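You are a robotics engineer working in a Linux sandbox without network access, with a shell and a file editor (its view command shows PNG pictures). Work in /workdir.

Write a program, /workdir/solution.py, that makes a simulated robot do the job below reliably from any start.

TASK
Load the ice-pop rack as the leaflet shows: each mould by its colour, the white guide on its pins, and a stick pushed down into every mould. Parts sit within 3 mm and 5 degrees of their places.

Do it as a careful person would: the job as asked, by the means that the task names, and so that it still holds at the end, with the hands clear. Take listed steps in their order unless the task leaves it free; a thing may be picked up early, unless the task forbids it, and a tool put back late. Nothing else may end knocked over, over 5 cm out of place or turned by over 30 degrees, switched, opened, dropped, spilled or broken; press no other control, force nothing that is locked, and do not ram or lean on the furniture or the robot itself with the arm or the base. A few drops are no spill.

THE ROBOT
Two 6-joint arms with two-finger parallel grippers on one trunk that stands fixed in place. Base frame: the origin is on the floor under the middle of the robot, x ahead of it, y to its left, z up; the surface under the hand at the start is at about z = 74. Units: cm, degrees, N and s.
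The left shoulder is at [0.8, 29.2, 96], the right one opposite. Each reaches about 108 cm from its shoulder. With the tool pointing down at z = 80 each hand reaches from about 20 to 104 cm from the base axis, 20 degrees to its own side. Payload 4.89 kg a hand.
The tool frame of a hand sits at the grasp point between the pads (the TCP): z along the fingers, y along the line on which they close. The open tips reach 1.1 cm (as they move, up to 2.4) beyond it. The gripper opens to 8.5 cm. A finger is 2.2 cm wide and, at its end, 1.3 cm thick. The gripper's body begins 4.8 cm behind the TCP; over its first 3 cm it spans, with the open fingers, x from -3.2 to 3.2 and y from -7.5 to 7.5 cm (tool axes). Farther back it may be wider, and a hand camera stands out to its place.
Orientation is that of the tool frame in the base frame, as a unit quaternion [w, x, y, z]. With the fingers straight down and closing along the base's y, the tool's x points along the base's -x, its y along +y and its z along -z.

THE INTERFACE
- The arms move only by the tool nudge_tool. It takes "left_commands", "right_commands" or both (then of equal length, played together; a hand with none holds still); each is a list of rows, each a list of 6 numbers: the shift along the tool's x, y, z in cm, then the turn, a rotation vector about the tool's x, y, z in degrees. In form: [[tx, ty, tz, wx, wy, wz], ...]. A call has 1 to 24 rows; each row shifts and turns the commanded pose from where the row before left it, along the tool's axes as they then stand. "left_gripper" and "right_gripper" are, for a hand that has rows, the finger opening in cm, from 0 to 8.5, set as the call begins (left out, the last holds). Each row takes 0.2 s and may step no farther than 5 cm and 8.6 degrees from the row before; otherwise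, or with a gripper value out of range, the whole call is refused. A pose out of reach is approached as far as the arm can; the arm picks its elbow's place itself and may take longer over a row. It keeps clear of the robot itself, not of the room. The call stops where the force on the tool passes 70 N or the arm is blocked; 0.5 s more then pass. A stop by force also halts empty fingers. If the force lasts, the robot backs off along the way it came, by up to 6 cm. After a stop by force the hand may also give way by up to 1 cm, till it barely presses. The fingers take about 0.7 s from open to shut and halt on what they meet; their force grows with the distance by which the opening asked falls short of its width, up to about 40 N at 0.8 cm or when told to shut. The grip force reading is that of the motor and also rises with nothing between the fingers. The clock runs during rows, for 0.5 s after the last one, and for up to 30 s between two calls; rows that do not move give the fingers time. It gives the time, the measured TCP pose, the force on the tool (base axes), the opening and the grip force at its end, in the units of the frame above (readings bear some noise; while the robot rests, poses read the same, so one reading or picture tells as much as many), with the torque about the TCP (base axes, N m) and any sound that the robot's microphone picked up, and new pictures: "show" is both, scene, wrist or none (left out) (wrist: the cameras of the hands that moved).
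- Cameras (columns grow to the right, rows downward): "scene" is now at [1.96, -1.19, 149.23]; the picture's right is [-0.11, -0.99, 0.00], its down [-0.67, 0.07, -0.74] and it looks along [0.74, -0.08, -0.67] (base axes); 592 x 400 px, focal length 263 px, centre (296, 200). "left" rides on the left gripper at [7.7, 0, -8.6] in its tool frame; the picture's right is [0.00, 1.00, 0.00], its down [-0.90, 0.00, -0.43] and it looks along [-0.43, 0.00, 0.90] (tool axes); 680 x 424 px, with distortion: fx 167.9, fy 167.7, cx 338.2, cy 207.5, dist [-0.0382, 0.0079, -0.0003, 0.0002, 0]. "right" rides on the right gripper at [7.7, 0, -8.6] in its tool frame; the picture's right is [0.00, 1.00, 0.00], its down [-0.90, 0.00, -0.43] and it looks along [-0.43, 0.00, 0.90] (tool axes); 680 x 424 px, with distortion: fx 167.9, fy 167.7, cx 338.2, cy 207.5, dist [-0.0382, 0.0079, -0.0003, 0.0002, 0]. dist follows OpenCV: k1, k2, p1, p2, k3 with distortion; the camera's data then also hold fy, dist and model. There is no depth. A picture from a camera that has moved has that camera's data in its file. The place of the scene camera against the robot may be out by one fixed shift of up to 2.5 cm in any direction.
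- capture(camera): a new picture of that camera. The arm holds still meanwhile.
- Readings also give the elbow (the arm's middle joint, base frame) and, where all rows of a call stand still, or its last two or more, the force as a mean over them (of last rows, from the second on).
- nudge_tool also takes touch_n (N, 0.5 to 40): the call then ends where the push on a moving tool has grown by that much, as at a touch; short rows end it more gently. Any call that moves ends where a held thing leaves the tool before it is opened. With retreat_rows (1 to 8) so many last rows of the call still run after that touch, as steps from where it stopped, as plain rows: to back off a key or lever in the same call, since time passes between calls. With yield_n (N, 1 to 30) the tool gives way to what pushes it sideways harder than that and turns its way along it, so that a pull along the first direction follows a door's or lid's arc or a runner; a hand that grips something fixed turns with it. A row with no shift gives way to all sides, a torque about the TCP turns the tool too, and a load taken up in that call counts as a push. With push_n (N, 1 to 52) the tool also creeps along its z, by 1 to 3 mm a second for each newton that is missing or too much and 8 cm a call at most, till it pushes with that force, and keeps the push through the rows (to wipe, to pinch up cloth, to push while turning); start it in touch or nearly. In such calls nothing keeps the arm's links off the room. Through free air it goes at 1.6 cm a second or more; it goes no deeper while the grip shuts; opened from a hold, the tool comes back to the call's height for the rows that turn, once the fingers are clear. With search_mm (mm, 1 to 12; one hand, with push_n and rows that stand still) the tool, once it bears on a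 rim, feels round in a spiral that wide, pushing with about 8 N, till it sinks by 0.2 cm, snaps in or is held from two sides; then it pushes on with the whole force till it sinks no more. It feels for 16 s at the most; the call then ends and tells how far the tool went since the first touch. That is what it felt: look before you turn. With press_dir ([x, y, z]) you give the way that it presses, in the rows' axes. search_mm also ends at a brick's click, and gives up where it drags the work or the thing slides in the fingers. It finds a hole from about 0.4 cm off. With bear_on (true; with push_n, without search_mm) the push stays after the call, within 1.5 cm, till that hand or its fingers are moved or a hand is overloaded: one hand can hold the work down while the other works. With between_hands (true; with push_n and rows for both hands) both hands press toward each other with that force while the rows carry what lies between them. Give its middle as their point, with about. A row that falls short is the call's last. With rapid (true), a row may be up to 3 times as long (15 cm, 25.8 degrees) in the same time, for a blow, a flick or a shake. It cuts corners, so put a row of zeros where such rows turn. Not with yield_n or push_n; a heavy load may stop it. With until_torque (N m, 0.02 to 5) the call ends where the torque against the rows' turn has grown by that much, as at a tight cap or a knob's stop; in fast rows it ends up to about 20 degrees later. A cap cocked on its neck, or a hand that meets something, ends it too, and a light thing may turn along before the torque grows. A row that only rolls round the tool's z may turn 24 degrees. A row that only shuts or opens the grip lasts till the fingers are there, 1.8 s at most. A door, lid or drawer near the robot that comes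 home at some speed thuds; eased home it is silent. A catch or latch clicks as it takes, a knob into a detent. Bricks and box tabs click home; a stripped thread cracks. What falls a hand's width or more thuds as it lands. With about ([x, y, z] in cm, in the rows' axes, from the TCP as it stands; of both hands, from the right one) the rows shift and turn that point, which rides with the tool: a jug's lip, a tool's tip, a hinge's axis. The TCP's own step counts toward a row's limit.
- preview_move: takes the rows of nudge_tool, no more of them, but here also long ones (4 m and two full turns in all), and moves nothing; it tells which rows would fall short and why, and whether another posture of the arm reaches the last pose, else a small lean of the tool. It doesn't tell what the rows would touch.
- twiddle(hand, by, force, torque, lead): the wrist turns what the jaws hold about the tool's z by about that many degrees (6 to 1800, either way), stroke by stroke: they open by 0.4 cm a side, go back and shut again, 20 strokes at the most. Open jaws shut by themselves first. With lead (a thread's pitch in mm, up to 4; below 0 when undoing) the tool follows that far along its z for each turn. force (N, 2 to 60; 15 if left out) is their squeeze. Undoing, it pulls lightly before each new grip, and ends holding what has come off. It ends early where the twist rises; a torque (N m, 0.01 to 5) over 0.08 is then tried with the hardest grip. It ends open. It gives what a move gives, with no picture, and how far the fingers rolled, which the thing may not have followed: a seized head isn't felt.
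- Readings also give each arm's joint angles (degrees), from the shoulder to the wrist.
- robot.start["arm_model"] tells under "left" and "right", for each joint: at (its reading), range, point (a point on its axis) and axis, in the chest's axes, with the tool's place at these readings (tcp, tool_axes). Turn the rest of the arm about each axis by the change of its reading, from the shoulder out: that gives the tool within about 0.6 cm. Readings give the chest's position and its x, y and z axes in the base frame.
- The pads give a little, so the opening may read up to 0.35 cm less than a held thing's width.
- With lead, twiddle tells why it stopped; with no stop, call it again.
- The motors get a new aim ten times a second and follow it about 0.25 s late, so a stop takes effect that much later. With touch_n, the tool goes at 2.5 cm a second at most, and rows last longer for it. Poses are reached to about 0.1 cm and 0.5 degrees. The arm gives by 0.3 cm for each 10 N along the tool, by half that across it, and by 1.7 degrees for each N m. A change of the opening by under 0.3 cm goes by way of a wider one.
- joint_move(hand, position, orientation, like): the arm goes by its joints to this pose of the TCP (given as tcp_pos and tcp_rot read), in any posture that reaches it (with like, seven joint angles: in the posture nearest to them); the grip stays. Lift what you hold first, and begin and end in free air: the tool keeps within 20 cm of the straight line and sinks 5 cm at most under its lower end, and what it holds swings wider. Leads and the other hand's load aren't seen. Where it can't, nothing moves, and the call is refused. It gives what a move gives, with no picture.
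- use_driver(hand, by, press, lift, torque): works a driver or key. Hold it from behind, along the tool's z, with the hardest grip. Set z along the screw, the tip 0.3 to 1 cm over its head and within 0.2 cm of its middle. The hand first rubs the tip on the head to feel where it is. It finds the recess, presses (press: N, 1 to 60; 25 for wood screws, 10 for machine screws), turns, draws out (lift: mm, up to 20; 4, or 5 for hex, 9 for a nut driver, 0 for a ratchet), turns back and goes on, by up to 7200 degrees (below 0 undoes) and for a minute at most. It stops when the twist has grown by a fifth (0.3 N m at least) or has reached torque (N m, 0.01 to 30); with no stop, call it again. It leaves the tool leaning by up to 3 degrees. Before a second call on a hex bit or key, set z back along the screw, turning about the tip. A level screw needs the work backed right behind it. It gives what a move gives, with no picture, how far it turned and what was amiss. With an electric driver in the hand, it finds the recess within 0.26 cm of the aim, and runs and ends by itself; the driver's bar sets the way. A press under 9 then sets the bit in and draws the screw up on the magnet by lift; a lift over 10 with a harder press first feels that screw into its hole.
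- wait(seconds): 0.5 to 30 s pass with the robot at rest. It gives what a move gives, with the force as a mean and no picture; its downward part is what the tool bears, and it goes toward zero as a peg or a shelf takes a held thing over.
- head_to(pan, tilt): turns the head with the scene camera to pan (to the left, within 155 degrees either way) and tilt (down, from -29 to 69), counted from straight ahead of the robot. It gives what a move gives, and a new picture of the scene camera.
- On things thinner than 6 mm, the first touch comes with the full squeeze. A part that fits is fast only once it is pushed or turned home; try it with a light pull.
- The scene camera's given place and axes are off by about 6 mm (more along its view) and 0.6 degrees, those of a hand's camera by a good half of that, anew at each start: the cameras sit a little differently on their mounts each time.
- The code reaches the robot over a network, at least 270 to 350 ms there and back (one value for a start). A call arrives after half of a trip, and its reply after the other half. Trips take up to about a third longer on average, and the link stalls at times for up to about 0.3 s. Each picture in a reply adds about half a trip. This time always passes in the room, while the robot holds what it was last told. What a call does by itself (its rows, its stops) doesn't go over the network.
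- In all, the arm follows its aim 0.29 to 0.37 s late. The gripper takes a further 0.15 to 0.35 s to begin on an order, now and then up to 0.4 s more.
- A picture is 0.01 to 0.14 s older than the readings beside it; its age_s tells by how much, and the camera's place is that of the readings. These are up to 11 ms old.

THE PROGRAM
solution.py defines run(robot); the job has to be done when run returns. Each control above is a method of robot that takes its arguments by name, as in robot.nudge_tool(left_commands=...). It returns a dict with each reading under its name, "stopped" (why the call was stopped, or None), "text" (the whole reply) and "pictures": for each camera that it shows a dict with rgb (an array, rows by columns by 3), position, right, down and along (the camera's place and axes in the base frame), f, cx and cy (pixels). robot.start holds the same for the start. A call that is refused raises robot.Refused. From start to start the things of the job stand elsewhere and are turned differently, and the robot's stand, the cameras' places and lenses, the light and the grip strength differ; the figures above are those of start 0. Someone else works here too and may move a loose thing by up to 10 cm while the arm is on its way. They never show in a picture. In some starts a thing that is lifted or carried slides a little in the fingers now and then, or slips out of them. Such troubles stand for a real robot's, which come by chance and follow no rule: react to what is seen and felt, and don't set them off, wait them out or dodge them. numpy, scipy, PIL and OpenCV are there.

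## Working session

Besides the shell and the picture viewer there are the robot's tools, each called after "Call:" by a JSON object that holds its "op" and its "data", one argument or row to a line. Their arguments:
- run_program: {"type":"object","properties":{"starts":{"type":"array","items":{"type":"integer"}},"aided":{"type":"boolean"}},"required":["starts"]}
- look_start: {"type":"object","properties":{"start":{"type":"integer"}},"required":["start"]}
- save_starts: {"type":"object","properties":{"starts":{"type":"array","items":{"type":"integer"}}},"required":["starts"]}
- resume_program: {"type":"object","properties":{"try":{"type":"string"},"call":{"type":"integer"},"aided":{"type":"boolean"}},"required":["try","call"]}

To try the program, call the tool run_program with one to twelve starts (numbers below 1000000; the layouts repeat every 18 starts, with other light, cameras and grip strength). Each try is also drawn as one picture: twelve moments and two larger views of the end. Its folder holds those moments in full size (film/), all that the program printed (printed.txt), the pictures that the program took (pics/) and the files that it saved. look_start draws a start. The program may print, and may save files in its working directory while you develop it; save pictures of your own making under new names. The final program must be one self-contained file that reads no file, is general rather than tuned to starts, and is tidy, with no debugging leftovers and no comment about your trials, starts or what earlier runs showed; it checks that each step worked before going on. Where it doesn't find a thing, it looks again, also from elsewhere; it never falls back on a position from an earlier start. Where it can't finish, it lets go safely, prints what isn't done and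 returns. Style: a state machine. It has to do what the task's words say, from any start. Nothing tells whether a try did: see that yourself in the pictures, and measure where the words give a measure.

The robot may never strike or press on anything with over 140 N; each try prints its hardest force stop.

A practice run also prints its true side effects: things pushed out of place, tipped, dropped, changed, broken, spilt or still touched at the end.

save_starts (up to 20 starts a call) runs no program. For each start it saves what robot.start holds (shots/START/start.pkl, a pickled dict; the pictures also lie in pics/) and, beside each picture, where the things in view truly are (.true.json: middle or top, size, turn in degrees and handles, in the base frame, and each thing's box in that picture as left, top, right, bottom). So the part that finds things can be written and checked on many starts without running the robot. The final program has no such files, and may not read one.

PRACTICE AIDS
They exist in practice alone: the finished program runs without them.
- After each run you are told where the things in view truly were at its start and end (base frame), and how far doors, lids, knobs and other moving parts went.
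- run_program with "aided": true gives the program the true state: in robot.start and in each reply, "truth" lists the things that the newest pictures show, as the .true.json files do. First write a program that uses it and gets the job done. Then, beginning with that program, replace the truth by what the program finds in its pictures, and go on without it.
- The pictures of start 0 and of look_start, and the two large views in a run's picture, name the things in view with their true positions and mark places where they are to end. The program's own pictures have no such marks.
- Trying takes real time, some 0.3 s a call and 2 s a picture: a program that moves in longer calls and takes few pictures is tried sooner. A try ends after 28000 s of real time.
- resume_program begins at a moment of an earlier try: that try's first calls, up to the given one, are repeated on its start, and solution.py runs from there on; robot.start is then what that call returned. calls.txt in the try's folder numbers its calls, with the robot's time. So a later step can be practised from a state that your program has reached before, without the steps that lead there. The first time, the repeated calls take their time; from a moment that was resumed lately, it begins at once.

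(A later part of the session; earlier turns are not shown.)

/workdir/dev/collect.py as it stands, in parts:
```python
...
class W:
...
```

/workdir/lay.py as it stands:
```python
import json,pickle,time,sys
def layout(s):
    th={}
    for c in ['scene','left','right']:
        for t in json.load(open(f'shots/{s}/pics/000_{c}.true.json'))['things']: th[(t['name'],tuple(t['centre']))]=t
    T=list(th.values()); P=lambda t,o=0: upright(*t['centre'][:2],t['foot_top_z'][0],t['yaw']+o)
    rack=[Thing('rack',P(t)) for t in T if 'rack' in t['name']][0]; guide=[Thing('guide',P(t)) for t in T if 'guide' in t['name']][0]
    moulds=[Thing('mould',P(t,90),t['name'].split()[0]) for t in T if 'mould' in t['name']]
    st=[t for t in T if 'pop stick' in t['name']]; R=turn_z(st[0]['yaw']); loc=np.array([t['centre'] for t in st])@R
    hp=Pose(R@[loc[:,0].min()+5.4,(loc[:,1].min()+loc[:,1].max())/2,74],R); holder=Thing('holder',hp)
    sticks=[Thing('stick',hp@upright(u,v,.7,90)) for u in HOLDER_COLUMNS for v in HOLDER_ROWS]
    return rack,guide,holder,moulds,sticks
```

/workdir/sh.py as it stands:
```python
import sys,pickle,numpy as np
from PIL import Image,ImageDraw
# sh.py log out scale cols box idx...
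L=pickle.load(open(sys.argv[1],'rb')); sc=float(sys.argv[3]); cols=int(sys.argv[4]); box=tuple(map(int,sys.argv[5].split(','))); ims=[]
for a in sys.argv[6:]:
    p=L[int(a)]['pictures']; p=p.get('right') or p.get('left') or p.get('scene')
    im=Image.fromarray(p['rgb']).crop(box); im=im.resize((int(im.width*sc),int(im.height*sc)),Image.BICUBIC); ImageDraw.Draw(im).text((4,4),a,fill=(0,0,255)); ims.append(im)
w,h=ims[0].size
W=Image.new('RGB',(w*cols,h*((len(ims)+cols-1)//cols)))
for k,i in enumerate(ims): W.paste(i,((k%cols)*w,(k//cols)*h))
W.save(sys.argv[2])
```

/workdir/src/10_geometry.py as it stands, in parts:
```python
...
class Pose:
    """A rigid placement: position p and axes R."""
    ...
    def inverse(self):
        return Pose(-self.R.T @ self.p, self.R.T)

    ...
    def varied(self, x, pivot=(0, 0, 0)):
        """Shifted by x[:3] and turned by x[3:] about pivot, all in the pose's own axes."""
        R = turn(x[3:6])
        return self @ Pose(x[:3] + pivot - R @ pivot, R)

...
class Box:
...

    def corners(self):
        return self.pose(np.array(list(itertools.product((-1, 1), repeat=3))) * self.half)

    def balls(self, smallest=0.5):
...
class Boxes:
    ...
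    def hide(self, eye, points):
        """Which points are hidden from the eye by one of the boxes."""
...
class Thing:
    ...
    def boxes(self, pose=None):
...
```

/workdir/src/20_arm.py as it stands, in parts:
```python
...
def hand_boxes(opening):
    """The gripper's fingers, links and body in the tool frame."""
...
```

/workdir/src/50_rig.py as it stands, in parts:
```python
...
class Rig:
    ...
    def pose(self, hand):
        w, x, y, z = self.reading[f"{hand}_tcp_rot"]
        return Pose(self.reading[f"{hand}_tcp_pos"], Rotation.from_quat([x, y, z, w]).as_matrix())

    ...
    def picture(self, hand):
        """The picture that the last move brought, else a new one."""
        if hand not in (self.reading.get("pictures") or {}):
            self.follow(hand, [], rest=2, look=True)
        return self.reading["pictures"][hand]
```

Call:
{"op": "run_program", "data": {
  "starts": [0,1,2,3,4,5,6,7,8],
  "aided": true
}}

```text
start 0: the program ran to its end; ended at 48 s after 14 calls; force stops 0; side effects: none; picture: runs/006_start0/film.png
truly, at the start (base frame, cm): ice-pop rack middle [76.9, -21.3, 79.9], turned -88.0 degrees; mamey mould middle [94.5, 9.3, 78.7], turned 17.0 degrees; mamey mould middle [73.7, 8.4, 79.2], turned -90.0 degrees; lime mould middle [99.6, -2.2, 78.7], turned 76.0 degrees; lime mould middle [70.3, 24.2, 78.7], turned -65.0 degrees; hibiscus mould middle [81.7, 8.4, 79.2], turned -90.0 degrees; hibiscus mould middle [73.6, -2.0, 79.2], turned -90.0 degrees; pineapple mould middle [88.1, 15.1, 78.7], turned -105.0 degrees; pineapple mould middle [73.6, 3.2, 79.2], turned -90.0 degrees; slotted stick guide middle [94.7, -20.0, 75.7], turned -90.0 degrees; ice-pop stick middle [75.4, -42.0, 80.4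], turned -87.0 degrees; ice-pop stick middle [80.4, -41.9, 80.4], turned -87.0 degrees; ice-pop stick middle [75.6, -45.6, 80.4], turned -87.0 degrees; ice-pop stick middle [80.6, -45.5, 80.4], turned -87.0 degrees; ice-pop stick middle [75.8, -49.2, 80.4], turned -87.0 degrees; ice-pop stick middle [80.8, -49.1, 80.4], turned -87.0 degrees
truly, at the end (base frame, cm): ice-pop rack middle [76.9, -21.3, 79.9], turned -88.0 degrees; mamey mould middle [94.5, 9.3, 78.7], turned 17.0 degrees; mamey mould middle [73.7, 8.4, 79.2], turned -90.0 degrees; lime mould middle [99.6, -2.2, 78.7], turned 76.0 degrees; lime mould middle [70.3, 24.2, 78.7], turned -65.0 degrees; hibiscus mould middle [81.7, 8.4, 79.2], turned -90.0 degrees; hibiscus mould middle [73.6, -2.0, 79.2], turned -90.0 degrees; pineapple mould middle [88.1, 15.1, 78.7], turned -105.0 degrees; pineapple mould middle [73.6, 3.2, 79.2], turned -90.0 degrees; slotted stick guide middle [94.7, -20.0, 75.7], turned -90.0 degrees; ice-pop stick middle [75.4, -42.0, 80.4], turned -87.0 degrees; ice-pop stick middle [80.4, -41.9, 80.4], turned -87.0 degrees; ice-pop stick middle [75.6, -45.6, 80.4], turned -87.0 degrees; ice-pop stick middle [80.6, -45.5, 80.4], turned -87.0 degrees; ice-pop stick middle [75.8, -49.2, 80.4], turned -87.0 degrees; ice-pop stick middle [80.8, -49.1, 80.4], turned -87.0 degrees
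47.7 11

start 1: the program ran to its end; ended at 47 s after 14 calls; force stops 0; side effects: none; picture: runs/006_start1/film.png
truly, at the start (base frame, cm): ice-pop rack middle [75.8, -21.6, 79.9], turned -84.0 degrees; mamey mould middle [84.2, 2.9, 79.2], turned -90.0 degrees; mamey mould middle [69.2, 6.7, 78.7], turned -4.0 degrees; lime mould middle [84.2, -2.3, 79.2], turned -90.0 degrees; lime mould middle [74.5, 19.7, 78.7], turned -36.0 degrees; hibiscus mould middle [84.2, 8.1, 79.2], turned -90.0 degrees; hibiscus mould middle [76.2, -2.3, 79.2], turned -90.0 degrees; pineapple mould middle [84.2, 13.3, 79.2], turned -90.0 degrees; pineapple mould middle [68.3, 0.8, 78.7], turned -90.0 degrees; slotted stick guide middle [97.8, -26.0, 75.7], turned -78.0 degrees; ice-pop stick middle [75.2, -45.8, 80.4], turned -93.0 degrees; ice-pop stick middle [80.1, -46.2, 80.4], turned -93.0 degrees; ice-pop stick middle [75.0, -49.4, 80.4], turned -93.0 degrees; ice-pop stick middle [80.0, -49.8, 80.4], turned -93.0 degrees; ice-pop stick middle [74.8, -53.0, 80.4], turned -93.0 degrees; ice-pop stick middle [79.8, -53.4, 80.4], turned -93.0 degrees
truly, at the end (base frame, cm): ice-pop rack middle [75.8, -21.6, 79.9], turned -84.0 degrees; mamey mould middle [84.2, 2.9, 79.2], turned -90.0 degrees; mamey mould middle [69.2, 6.7, 78.7], turned -4.0 degrees; lime mould middle [84.2, -2.3, 79.2], turned -90.0 degrees; lime mould middle [74.5, 19.7, 78.7], turned -36.0 degrees; hibiscus mould middle [84.2, 8.1, 79.2], turned -90.0 degrees; hibiscus mould middle [76.2, -2.3, 79.2], turned -90.0 degrees; pineapple mould middle [84.2, 13.3, 79.2], turned -90.0 degrees; pineapple mould middle [68.3, 0.8, 78.7], turned -90.0 degrees; slotted stick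 guide middle [97.8, -26.0, 75.7], turned -78.0 degrees; ice-pop stick middle [75.2, -45.8, 80.4], turned -93.0 degrees; ice-pop stick middle [80.1, -46.2, 80.4], turned -93.0 degrees; ice-pop stick middle [75.0, -49.4, 80.4], turned -93.0 degrees; ice-pop stick middle [80.0, -49.8, 80.4], turned -93.0 degrees; mould holder middle [80.2, 5.5, 75.6], turned -90.0 degrees; handle knob middle [83.7, 36.0, 75.4], turned -90.0 degrees
46.9 11

start 2: the program ran to its end; ended at 47 s after 14 calls; force stops 0; side effects: none; picture: runs/006_start2/film.png
truly, at the start (base frame, cm): ice-pop rack middle [76.4, -18.7, 79.9], turned -91.0 degrees; mamey mould middle [83.5, 7.0, 79.2], turned -95.0 degrees; mamey mould middle [65.9, 13.2, 78.7], turned -29.0 degrees; lime mould middle [83.1, 1.8, 79.2], turned -95.0 degrees; lime mould middle [82.8, 26.3, 78.7], turned 107.0 degrees; hibiscus mould middle [83.9, 12.2, 79.2], turned -95.0 degrees; hibiscus mould middle [75.1, 2.4, 79.2], turned -95.0 degrees; pineapple mould middle [84.3, 17.3, 79.2], turned -95.0 degrees; pineapple mould middle [75.5, 7.6, 79.2], turned -95.0 degrees; slotted stick guide middle [96.8, -25.1, 75.7], turned -93.0 degrees; ice-pop stick middle [78.2, -36.4, 80.4], turned -85.0 degrees; ice-pop stick middle [83.2, -36.2, 80.4], turned -85.0 degrees; ice-pop stick middle [78.5, -40.0, 80.4], turned -85.0 degrees; ice-pop stick middle [83.5, -39.7, 80.4], turned -85.0 degrees; ice-pop stick middle [78.9, -43.5, 80.4], turned -85.0 degrees; ice-pop stick middle [83.9, -43.3, 80.4], turned -85.0 degrees
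truly, at the end (base frame, cm): ice-pop rack middle [76.4, -18.7, 79.9], turned -91.0 degrees; mamey mould middle [83.5, 7.0, 79.2], turned -95.0 degrees; mamey mould middle [65.9, 13.2, 78.7], turned -29.0 degrees; lime mould middle [83.1, 1.8, 79.2], turned -95.0 degrees; lime mould middle [82.8, 26.3, 78.7], turned 107.0 degrees; hibiscus mould middle [83.9, 12.2, 79.2], turned -95.0 degrees; hibiscus mould middle [75.1, 2.4, 79.2], turned -95.0 degrees; pineapple mould middle [84.3, 17.3, 79.2], turned -95.0 degrees; pineapple mould middle [75.5, 7.6, 79.2], turned -95.0 degrees; slotted stick guide middle [96.8, -25.1, 75.7], turned -93.0 degrees; ice-pop stick middle [78.2, -36.4, 80.4], turned -85.0 degrees; ice-pop stick middle [83.2, -36.2, 80.4], turned -85.0 degrees; ice-pop stick middle [78.5, -40.0, 80.4], turned -85.0 degrees; ice-pop stick middle [83.5, -39.7, 80.4], turned -85.0 degrees; ice-pop stick middle [78.9, -43.5, 80.4], turned -85.0 degrees; ice-pop stick middle [83.9, -43.3, 80.4], turned -85.0 degrees
47.1 11

start 3: the program ran to its end; ended at 47 s after 14 calls; force stops 0; side effects: none; picture: runs/006_start3/film.png
truly, at the start (base frame, cm): ice-pop rack middle [82.9, -12.9, 79.9], turned -98.0 degrees; mamey mould middle [89.2, 12.9, 79.2], turned -90.0 degrees; mamey mould middle [71.7, 16.4, 78.7], turned -41.0 degrees; lime mould middle [89.2, 7.7, 79.2], turned -90.0 degrees; lime mould middle [80.8, 33.0, 78.7], turned 170.0 degrees; hibiscus mould middle [89.2, 18.1, 79.2], turned -90.0 degrees; hibiscus mould middle [72.5, 6.5, 78.7], turned -106.0 degrees; pineapple mould middle [89.2, 23.3, 79.2], turned -90.0 degrees; pineapple mould middle [81.2, 12.9, 79.2], turned -90.0 degrees; slotted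 stick guide middle [102.7, -2.1, 75.7], turned -93.0 degrees; ice-pop stick middle [79.5, -34.4, 80.4], turned -101.0 degrees; ice-pop stick middle [84.4, -35.6, 80.4], turned -101.0 degrees; ice-pop stick middle [78.8, -38.0, 80.4], turned -101.0 degrees; ice-pop stick middle [83.7, -39.1, 80.4], turned -101.0 degrees; ice-pop stick middle [78.2, -41.5, 80.4], turned -101.0 degrees; ice-pop stick middle [83.0, -42.7, 80.4], turned -101.0 degrees
truly, at the end (base frame, cm): ice-pop rack middle [82.9, -12.9, 79.9], turned -98.0 degrees; mamey mould middle [89.2, 12.9, 79.2], turned -90.0 degrees; mamey mould middle [71.7, 16.4, 78.7], turned -41.0 degrees; lime mould middle [89.2, 7.7, 79.2], turned -90.0 degrees; lime mould middle [80.8, 33.0, 78.7], turned 170.0 degrees; hibiscus mould middle [89.2, 18.1, 79.2], turned -90.0 degrees; hibiscus mould middle [72.5, 6.5, 78.7], turned -106.0 degrees; pineapple mould middle [89.2, 23.3, 79.2], turned -90.0 degrees; pineapple mould middle [81.2, 12.9, 79.2], turned -90.0 degrees; slotted stick guide middle [102.7, -2.1, 75.7], turned -93.0 degrees; ice-pop stick middle [79.5, -34.4, 80.4], turned -101.0 degrees; ice-pop stick middle [84.4, -35.6, 80.4], turned -101.0 degrees; ice-pop stick middle [83.7, -39.1, 80.4], turned -101.0 degrees; ice-pop stick middle [78.2, -41.5, 80.4], turned -101.0 degrees; ice-pop stick middle [77.5, -45.0, 80.4], turned -101.0 degrees; ice-pop stick middle [82.4, -46.0, 80.4], turned -101.0 degrees
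47.0 11

start 4: the program ran to its end; ended at 48 s after 14 calls; force stops 0; side effects: none; picture: runs/006_start4/film.png
truly, at the start (base frame, cm): ice-pop rack middle [75.5, -13.2, 79.9], turned -89.0 degrees; mamey mould middle [83.9, 12.1, 79.2], turned -93.0 degrees; mamey mould middle [76.2, 17.7, 79.2], turned -93.0 degrees; lime mould middle [96.1, 9.2, 78.7], turned 28.0 degrees; lime mould middle [74.0, 33.2, 78.7], turned -161.0 degrees; hibiscus mould middle [84.2, 17.3, 79.2], turned -93.0 degrees; hibiscus mould middle [75.7, 7.3, 79.2], turned -93.0 degrees; pineapple mould middle [96.8, 18.2, 78.7], turned -43.0 degrees; pineapple mould middle [75.9, 12.5, 79.2], turned -93.0 degrees; slotted stick guide middle [95.1, -11.8, 75.7], turned 98.0 degrees; ice-pop stick middle [77.2, -37.3, 80.4], turned -60.0 degrees; ice-pop stick middle [81.7, -35.0, 80.4], turned -60.0 degrees; ice-pop stick middle [79.0, -40.4, 80.4], turned -60.0 degrees; ice-pop stick middle [83.5, -38.1, 80.4], turned -60.0 degrees; ice-pop stick middle [80.8, -43.6, 80.4], turned -60.0 degrees; ice-pop stick middle [85.3, -41.3, 80.4], turned -60.0 degrees
truly, at the end (base frame, cm): ice-pop rack middle [75.5, -13.2, 79.9], turned -89.0 degrees; mamey mould middle [83.9, 12.1, 79.2], turned -93.0 degrees; mamey mould middle [76.2, 17.7, 79.2], turned -93.0 degrees; lime mould middle [96.1, 9.2, 78.7], turned 28.0 degrees; lime mould middle [74.0, 33.2, 78.7], turned -161.0 degrees; hibiscus mould middle [84.2, 17.3, 79.2], turned -93.0 degrees; hibiscus mould middle [75.7, 7.3, 79.2], turned -93.0 degrees; pineapple mould middle [96.8, 18.2, 78.7], turned -43.0 degrees; pineapple mould middle [75.9, 12.5, 79.2], turned -93.0 degrees; slotted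 stick guide middle [95.1, -11.8, 75.7], turned 98.0 degrees; ice-pop stick middle [77.2, -37.3, 80.4], turned -60.0 degrees; ice-pop stick middle [81.7, -35.0, 80.4], turned -60.0 degrees; ice-pop stick middle [79.0, -40.4, 80.4], turned -60.0 degrees; ice-pop stick middle [83.5, -38.1, 80.4], turned -60.0 degrees; ice-pop stick middle [80.8, -43.6, 80.4], turned -60.0 degrees; ice-pop stick middle [85.3, -41.3, 80.4], turned -60.0 degrees
47.8 11

start 5: the program ran to its end; ended at 47 s after 14 calls; force stops 0; side effects: none; picture: runs/006_start5/film.png
truly, at the start (base frame, cm): ice-pop rack middle [70.8, -11.9, 79.9], turned -94.0 degrees; mamey mould middle [80.0, 11.7, 79.2], turned -96.0 degrees; mamey mould middle [72.6, 17.6, 79.2], turned -96.0 degrees; lime mould middle [79.5, 6.5, 79.2], turned -96.0 degrees; lime mould middle [73.3, 27.8, 78.7], turned 170.0 degrees; hibiscus mould middle [80.5, 16.8, 79.2], turned -96.0 degrees; hibiscus mould middle [71.5, 7.3, 79.2], turned -96.0 degrees; pineapple mould middle [88.8, 22.5, 78.7], turned -96.0 degrees; pineapple mould middle [64.5, 11.2, 78.7], turned -38.0 degrees; slotted stick guide middle [89.1, -12.0, 75.7], turned -89.0 degrees; ice-pop stick middle [77.9, -29.3, 80.4], turned -91.0 degrees; ice-pop stick middle [82.9, -29.6, 80.4], turned -91.0 degrees; ice-pop stick middle [77.8, -32.9, 80.4], turned -91.0 degrees; ice-pop stick middle [82.8, -33.2, 80.4], turned -91.0 degrees; ice-pop stick middle [77.8, -36.5, 80.4], turned -91.0 degrees; ice-pop stick middle [82.8, -36.8, 80.4], turned -91.0 degrees
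truly, at the end (base frame, cm): ice-pop rack middle [70.8, -11.9, 79.9], turned -94.0 degrees; mamey mould middle [80.0, 11.7, 79.2], turned -96.0 degrees; mamey mould middle [72.6, 17.6, 79.2], turned -96.0 degrees; lime mould middle [79.5, 6.5, 79.2], turned -96.0 degrees; lime mould middle [73.3, 27.8, 78.7], turned 170.0 degrees; hibiscus mould middle [80.5, 16.8, 79.2], turned -96.0 degrees; hibiscus mould middle [71.5, 7.3, 79.2], turned -96.0 degrees; pineapple mould middle [88.8, 22.5, 78.7], turned -96.0 degrees; pineapple mould middle [64.5, 11.2, 78.7], turned -38.0 degrees; slotted stick guide middle [89.1, -12.0, 75.7], turned -89.0 degrees; ice-pop stick middle [77.9, -29.3, 80.4], turned -91.0 degrees; ice-pop stick middle [82.9, -29.6, 80.4], turned -91.0 degrees; ice-pop stick middle [77.8, -32.9, 80.4], turned -91.0 degrees; ice-pop stick middle [82.8, -33.2, 80.4], turned -91.0 degrees; ice-pop stick middle [77.8, -36.5, 80.4], turned -91.0 degrees; ice-pop stick middle [82.8, -36.8, 80.4], turned -91.0 degrees
46.8 11

start 6: the program ran to its end; ended at 47 s after 14 calls; force stops 0; side effects: none; picture: runs/006_start6/film.png
truly, at the start (base frame, cm): ice-pop rack middle [71.1, -17.5, 79.9], turned -83.0 degrees; mamey mould middle [79.2, 7.9, 79.2], turned -90.0 degrees; mamey mould middle [63.6, 16.2, 78.7], turned -169.0 degrees; lime mould middle [79.2, 2.7, 79.2], turned -90.0 degrees; lime mould middle [77.3, 25.7, 78.7], turned 103.0 degrees; hibiscus mould middle [79.2, 13.1, 79.2], turned -90.0 degrees; hibiscus mould middle [71.2, 2.7, 79.2], turned -90.0 degrees; pineapple mould middle [79.2, 18.3, 79.2], turned -90.0 degrees; pineapple mould middle [62.4, 5.9, 78.7], turned -57.0 degrees; slotted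 stick guide middle [93.1, -14.3, 75.7], turned -88.0 degrees; ice-pop stick middle [77.0, -38.5, 80.4], turned -80.0 degrees; ice-pop stick middle [82.0, -37.8, 80.4], turned -80.0 degrees; ice-pop stick middle [77.7, -42.0, 80.4], turned -80.0 degrees; ice-pop stick middle [82.6, -41.4, 80.4], turned -80.0 degrees; ice-pop stick middle [78.3, -45.6, 80.4], turned -80.0 degrees; ice-pop stick middle [83.3, -44.9, 80.4], turned -80.0 degrees
truly, at the end (base frame, cm): ice-pop rack middle [71.1, -17.5, 79.9], turned -83.0 degrees; mamey mould middle [79.2, 7.9, 79.2], turned -90.0 degrees; mamey mould middle [63.6, 16.2, 78.7], turned -169.0 degrees; lime mould middle [79.2, 2.7, 79.2], turned -90.0 degrees; lime mould middle [77.3, 25.7, 78.7], turned 103.0 degrees; hibiscus mould middle [79.2, 13.1, 79.2], turned -90.0 degrees; hibiscus mould middle [71.2, 2.7, 79.2], turned -90.0 degrees; pineapple mould middle [79.2, 18.3, 79.2], turned -90.0 degrees; pineapple mould middle [62.4, 5.9, 78.7], turned -57.0 degrees; slotted stick guide middle [93.1, -14.3, 75.7], turned -88.0 degrees; ice-pop stick middle [77.0, -38.5, 80.4], turned -80.0 degrees; ice-pop stick middle [82.0, -37.8, 80.4], turned -80.0 degrees; ice-pop stick middle [77.7, -42.0, 80.4], turned -80.0 degrees; ice-pop stick middle [82.6, -41.4, 80.4], turned -80.0 degrees; ice-pop stick middle [78.3, -45.6, 80.4], turned -80.0 degrees; ice-pop stick middle [83.3, -44.9, 80.4], turned -80.0 degrees
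46.7 11

start 7: the program ran to its end; ended at 45 s after 14 calls; force stops 0; side effects: none; picture: runs/006_start7/film.png
truly, at the start (base frame, cm): ice-pop rack middle [64.7, -12.5, 79.9], turned -90.0 degrees; mamey mould middle [81.4, 10.2, 78.7], turned 170.0 degrees; mamey mould middle [63.6, 16.0, 79.2], turned -92.0 degrees; lime mould middle [71.3, 5.4, 79.2], turned -92.0 degrees; lime mould middle [64.1, 34.1, 78.7], turned -57.0 degrees; hibiscus mould middle [71.6, 15.8, 79.2], turned -92.0 degrees; hibiscus mould middle [63.3, 5.6, 79.2], turned -92.0 degrees; pineapple mould middle [88.8, 26.5, 78.7], turned 120.0 degrees; pineapple mould middle [63.4, 10.8, 79.2], turned -92.0 degrees; slotted stick guide middle [85.8, -10.3, 75.7], turned -93.0 degrees; ice-pop stick middle [71.8, -29.8, 80.4], turned -96.0 degrees; ice-pop stick middle [76.7, -30.6, 80.4], turned -96.0 degrees; ice-pop stick middle [71.4, -33.4, 80.4], turned -96.0 degrees; ice-pop stick middle [76.3, -34.2, 80.4], turned -96.0 degrees; ice-pop stick middle [71.0, -37.0, 80.4], turned -96.0 degrees; ice-pop stick middle [75.9, -37.7, 80.4], turned -96.0 degrees
truly, at the end (base frame, cm): ice-pop rack middle [64.7, -12.5, 79.9], turned -90.0 degrees; mamey mould middle [81.4, 10.2, 78.7], turned 170.0 degrees; mamey mould middle [63.6, 16.0, 79.2], turned -92.0 degrees; lime mould middle [71.3, 5.4, 79.2], turned -92.0 degrees; lime mould middle [64.1, 34.1, 78.7], turned -57.0 degrees; hibiscus mould middle [71.6, 15.8, 79.2], turned -92.0 degrees; hibiscus mould middle [63.3, 5.6, 79.2], turned -92.0 degrees; pineapple mould middle [88.8, 26.5, 78.7], turned 120.0 degrees; pineapple mould middle [63.4, 10.8, 79.2], turned -92.0 degrees; slotted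 stick guide middle [85.8, -10.3, 75.7], turned -93.0 degrees; ice-pop stick middle [71.8, -29.8, 80.4], turned -96.0 degrees; ice-pop stick middle [76.7, -30.6, 80.4], turned -96.0 degrees; ice-pop stick middle [71.4, -33.4, 80.4], turned -96.0 degrees; ice-pop stick middle [76.3, -34.2, 80.4], turned -96.0 degrees; ice-pop stick middle [71.0, -37.0, 80.4], turned -96.0 degrees; ice-pop stick middle [70.6, -40.6, 80.4], turned -96.0 degrees
45.2 11

start 8: the program ran to its end; ended at 47 s after 14 calls; force stops 0; side effects: none; picture: runs/006_start8/film.png
truly, at the start (base frame, cm): ice-pop rack middle [71.7, -20.8, 79.9], turned -90.0 degrees; mamey mould middle [79.2, 2.9, 79.2], turned -90.0 degrees; mamey mould middle [71.2, 8.1, 79.2], turned -90.0 degrees; lime mould middle [90.7, -4.5, 78.7], turned -138.0 degrees; lime mould middle [63.3, 15.0, 78.7], turned -7.0 degrees; hibiscus mould middle [79.2, 8.1, 79.2], turned -90.0 degrees; hibiscus mould middle [71.2, -2.3, 79.2], turned -90.0 degrees; pineapple mould middle [79.6, 24.4, 78.7], turned -126.0 degrees; pineapple mould middle [71.2, 2.9, 79.2], turned -90.0 degrees; slotted stick guide middle [90.0, -22.0, 75.7], turned -90.0 degrees; ice-pop stick middle [73.5, -39.8, 80.4], turned -80.0 degrees; ice-pop stick middle [78.5, -39.2, 80.4], turned -80.0 degrees; ice-pop stick middle [74.1, -43.4, 80.4], turned -80.0 degrees; ice-pop stick middle [79.1, -42.7, 80.4], turned -80.0 degrees; ice-pop stick middle [74.8, -46.9, 80.4], turned -80.0 degrees; ice-pop stick middle [79.7, -46.3, 80.4], turned -80.0 degrees
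truly, at the end (base frame, cm): ice-pop rack middle [71.7, -20.8, 79.9], turned -90.0 degrees; mamey mould middle [79.2, 2.9, 79.2], turned -90.0 degrees; mamey mould middle [71.2, 8.1, 79.2], turned -90.0 degrees; lime mould middle [90.7, -4.5, 78.7], turned -138.0 degrees; lime mould middle [63.3, 15.0, 78.7], turned -7.0 degrees; hibiscus mould middle [79.2, 8.1, 79.2], turned -90.0 degrees; hibiscus mould middle [71.2, -2.3, 79.2], turned -90.0 degrees; pineapple mould middle [79.6, 24.4, 78.7], turned -126.0 degrees; pineapple mould middle [71.2, 2.9, 79.2], turned -90.0 degrees; slotted stick guide middle [90.0, -22.0, 75.7], turned -90.0 degrees; ice-pop stick middle [73.5, -39.8, 80.4], turned -80.0 degrees; ice-pop stick middle [78.5, -39.2, 80.4], turned -80.0 degrees; ice-pop stick middle [74.1, -43.4, 80.4], turned -80.0 degrees; ice-pop stick middle [79.1, -42.7, 80.4], turned -80.0 degrees; ice-pop stick middle [74.8, -46.9, 80.4], turned -80.0 degrees; ice-pop stick middle [79.7, -46.3, 80.4], turned -80.0 degrees
46.9 11
```

```bash
cd /workdir; python3 sh.py runs/006_start5/log.pkl /tmp/a.png 0.66 3 0,0,680,424 1 2 3 4 5 6 7 8 9 10 11
```

```text
(no output)
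```

View /tmp/a.png

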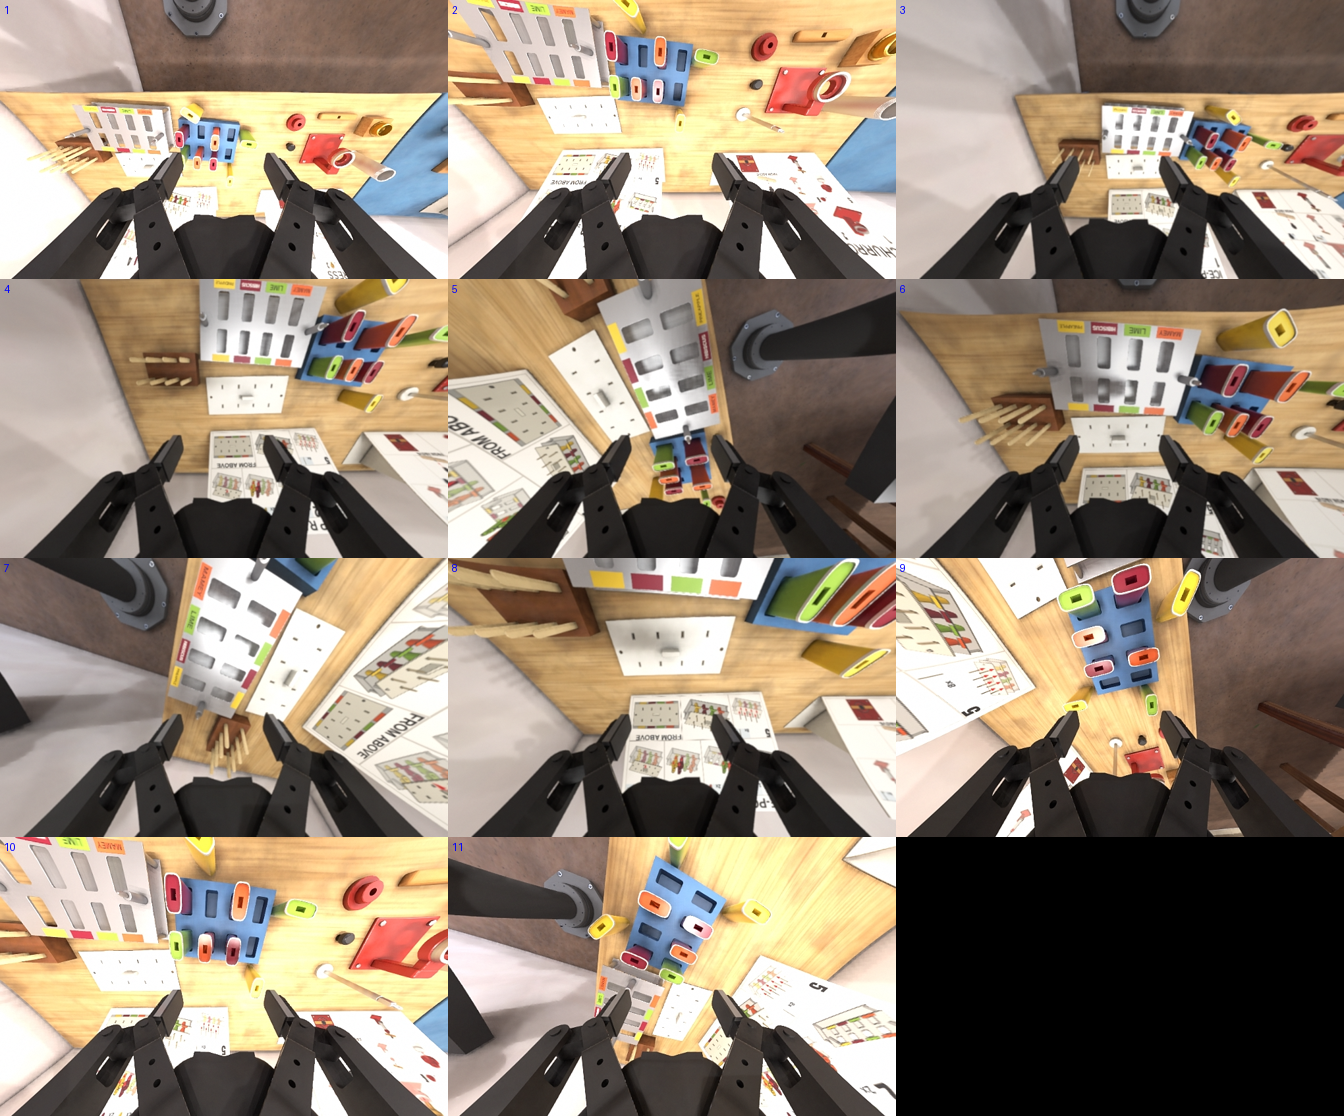

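```bash
cd /workdir && cat > src/30_view.py <<'E'

# ------------------------------------------------------------------------------ pictures

class Camera:
    """A hand camera's lens, and the error of its mount: a shift and a turn in its own axes."""

    def __init__(self, picture):
        self.size = picture["rgb"].shape[1::-1]
        self.focal = np.array([picture["f"], picture.get("fy", picture["f"])])
        self.centre = np.array([picture["cx"], picture["cy"]]) - 0.5
        self.dist = np.array(picture.get("dist", np.zeros(5)), float)
        self.error = np.zeros(6)
        self._blind = {}

    def pixels(self, local):
        depth = np.maximum(local[..., 2], np.hypot(local[..., 0], local[..., 1]) / 3 + 1e-6)
        x, y = local[..., 0] / depth, local[..., 1] / depth
        r, (k1, k2, p1, p2, k3) = x * x + y * y, self.dist
        gain = 1 + r * (k1 + r * (k2 + r * k3))
        bent = np.stack([x * gain + 2 * p1 * x * y + p2 * (r + 2 * x * x),
                         y * gain + 2 * p2 * x * y + p1 * (r + 2 * y * y)], -1)
        return bent * self.focal + self.centre

    def blind(self, opening, mount):
        """The pixels that the gripper or the picture's border takes."""
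        key = round(opening, 1)
        if key not in self._blind:
            mask = np.zeros(self.size[::-1], np.uint8)
            for box in hand_boxes(key):
                local = mount.inverse()(box.lattice(7))
                local = local[local[:, 2] > np.hypot(local[:, 0], local[:, 1]) / 3]
                if len(local):
                    cv2.fillConvexPoly(mask, cv2.convexHull(self.pixels(local).round().astype(np.int32)), 1)
            mask[[0, -1]] = mask[:, [0, -1]] = 1
            self._blind[key] = cv2.dilate(mask, np.ones((7, 7), np.uint8))
        return self._blind[key]


class View:
    """One picture of a hand camera, with the hand's pose as it was taken."""

    def __init__(self, picture, camera, tool, opening):
        axes = np.array([picture["right"], picture["down"], picture["along"]]).T
        self.nominal = Pose(picture["position"], Rotation.from_matrix(axes).as_matrix())
        self.camera, self.tool = camera, tool
        self.rgb = np.asarray(picture["rgb"], np.uint8)
        self.blind = camera.blind(opening, tool.inverse() @ self.nominal)

    @property
    def eye(self):
        return self.nominal.varied(self.camera.error)

    def project(self, points):
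        return self.camera.pixels(self.eye.inverse()(points))

    def clear(self, pixels):
        return remap(self.blind, pixels, cv2.INTER_NEAREST) == 0

    def colours(self, pixels):
        return remap(self.rgb.astype(np.float32), pixels, cv2.INTER_CUBIC)

    def sees(self, points, boxes=None):
        seen = self.clear(self.project(points))
        return seen if boxes is None else seen & ~boxes.hide(self.eye.p, points)

    def sharpness(self, points):
        """Pixels to the cm at points of a level plane, in the poorer direction."""
        way = points - self.eye.p
        return self.camera.focal[0] * np.abs(way[..., 2]) / (way ** 2).sum(-1)


def remap(image, pixels, mode):
    grid = pixels.astype(np.float32).reshape(-1, pixels.shape[-2], 2)
    values = cv2.remap(image, grid[..., 0], grid[..., 1], mode, borderMode=cv2.BORDER_REPLICATE)
    return values.reshape(pixels.shape[:-1] + image.shape[2:])


class Grid:
    """Cells of a level plane; the first index runs along x, the second along y."""

    def __init__(self, low, high, cell):
        self.low, self.cell = np.array(low, float), cell
        self.xs, self.ys = (np.arange(a, b, cell) for a, b in zip(low, high))

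    def points(self, z):
        x, y = np.meshgrid(self.xs, self.ys, indexing="ij")
        return np.stack([x, y, np.full(x.shape, z)], -1)

    def read(self, values, points):
        index = (points[..., 1::-1] - self.low[::-1]) / self.cell
        return remap(values, index, cv2.INTER_LINEAR)
E
python3 - <<'E'
s=open('/workdir/src/10_geometry.py').read()
s=s.replace('''    def corners(self):
        return self.pose(np.array(list(itertools.product((-1, 1), repeat=3))) * self.half)
''','''    def lattice(self, count):
        return self.pose(np.array(list(itertools.product(np.linspace(-1, 1, count), repeat=3))) * self.half)
''')
open('/workdir/src/10_geometry.py','w').write(s)
E
cat > load.py <<'E'
import glob,pickle,json,time,sys
for _f in sorted(glob.glob('/workdir/src/*.py')): exec(compile(open(_f).read(),_f,'exec'))
exec(open('/workdir/lay.py').read())
from PIL import Image
np.set_printoptions(precision=2,suppress=True,linewidth=170)
def tool_of(r,h):
    w,x,y,z=r[h+'_tcp_rot']; return Pose(r[h+'_tcp_pos'],Rotation.from_quat([x,y,z,w]).as_matrix())
def load_views(path):
    cams={}; out=[]
    for i,r in enumerate(pickle.load(open(path,'rb'))):
        for h,p in (r.get('pictures') or {}).items():
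            if h=='scene': continue
            cams.setdefault(h,Camera(p)); v=View(p,cams[h],tool_of(r,h),r[h+'_opening']); v.tag=r.get('tag','start'); v.hand=h; v.i=i; v.truth=r.get('truth'); out.append(v)
    return out,cams
def sheet(ims,cols,out='/tmp/a.png',scale=1):
    ims=[np.clip(i,0,255).astype(np.uint8) for i in ims]; ims=[np.dstack([i]*3) if i.ndim==2 else i for i in ims]
    ims=[cv2.resize(i,None,fx=scale,fy=scale,interpolation=cv2.INTER_CUBIC if scale>1 else cv2.INTER_AREA) for i in ims]
    h=max(i.shape[0] for i in ims); w=max(i.shape[1] for i in ims); W=np.zeros((h*((len(ims)+cols-1)//cols),w*cols,3),np.uint8)
    for k,i in enumerate(ims): W[k//cols*h:k//cols*h+i.shape[0],k%cols*w:k%cols*w+i.shape[1]]=i
    Image.fromarray(W).save(out)
E
cat > t7.py <<'E'
exec(open('load.py').read())
vs,_=load_views('runs/005_start7/log.pkl'); ims=[]
for v in vs:
    if v.i in (3,7,12,41,46,53):
        im=v.rgb.copy(); im[(v.blind>0)&(cv2.erode(v.blind,np.ones((3,3)))==0)]=(0,255,255); ims.append(im)
sheet(ims,2)
E
python3 t7.py
```

```text
(no output)
```

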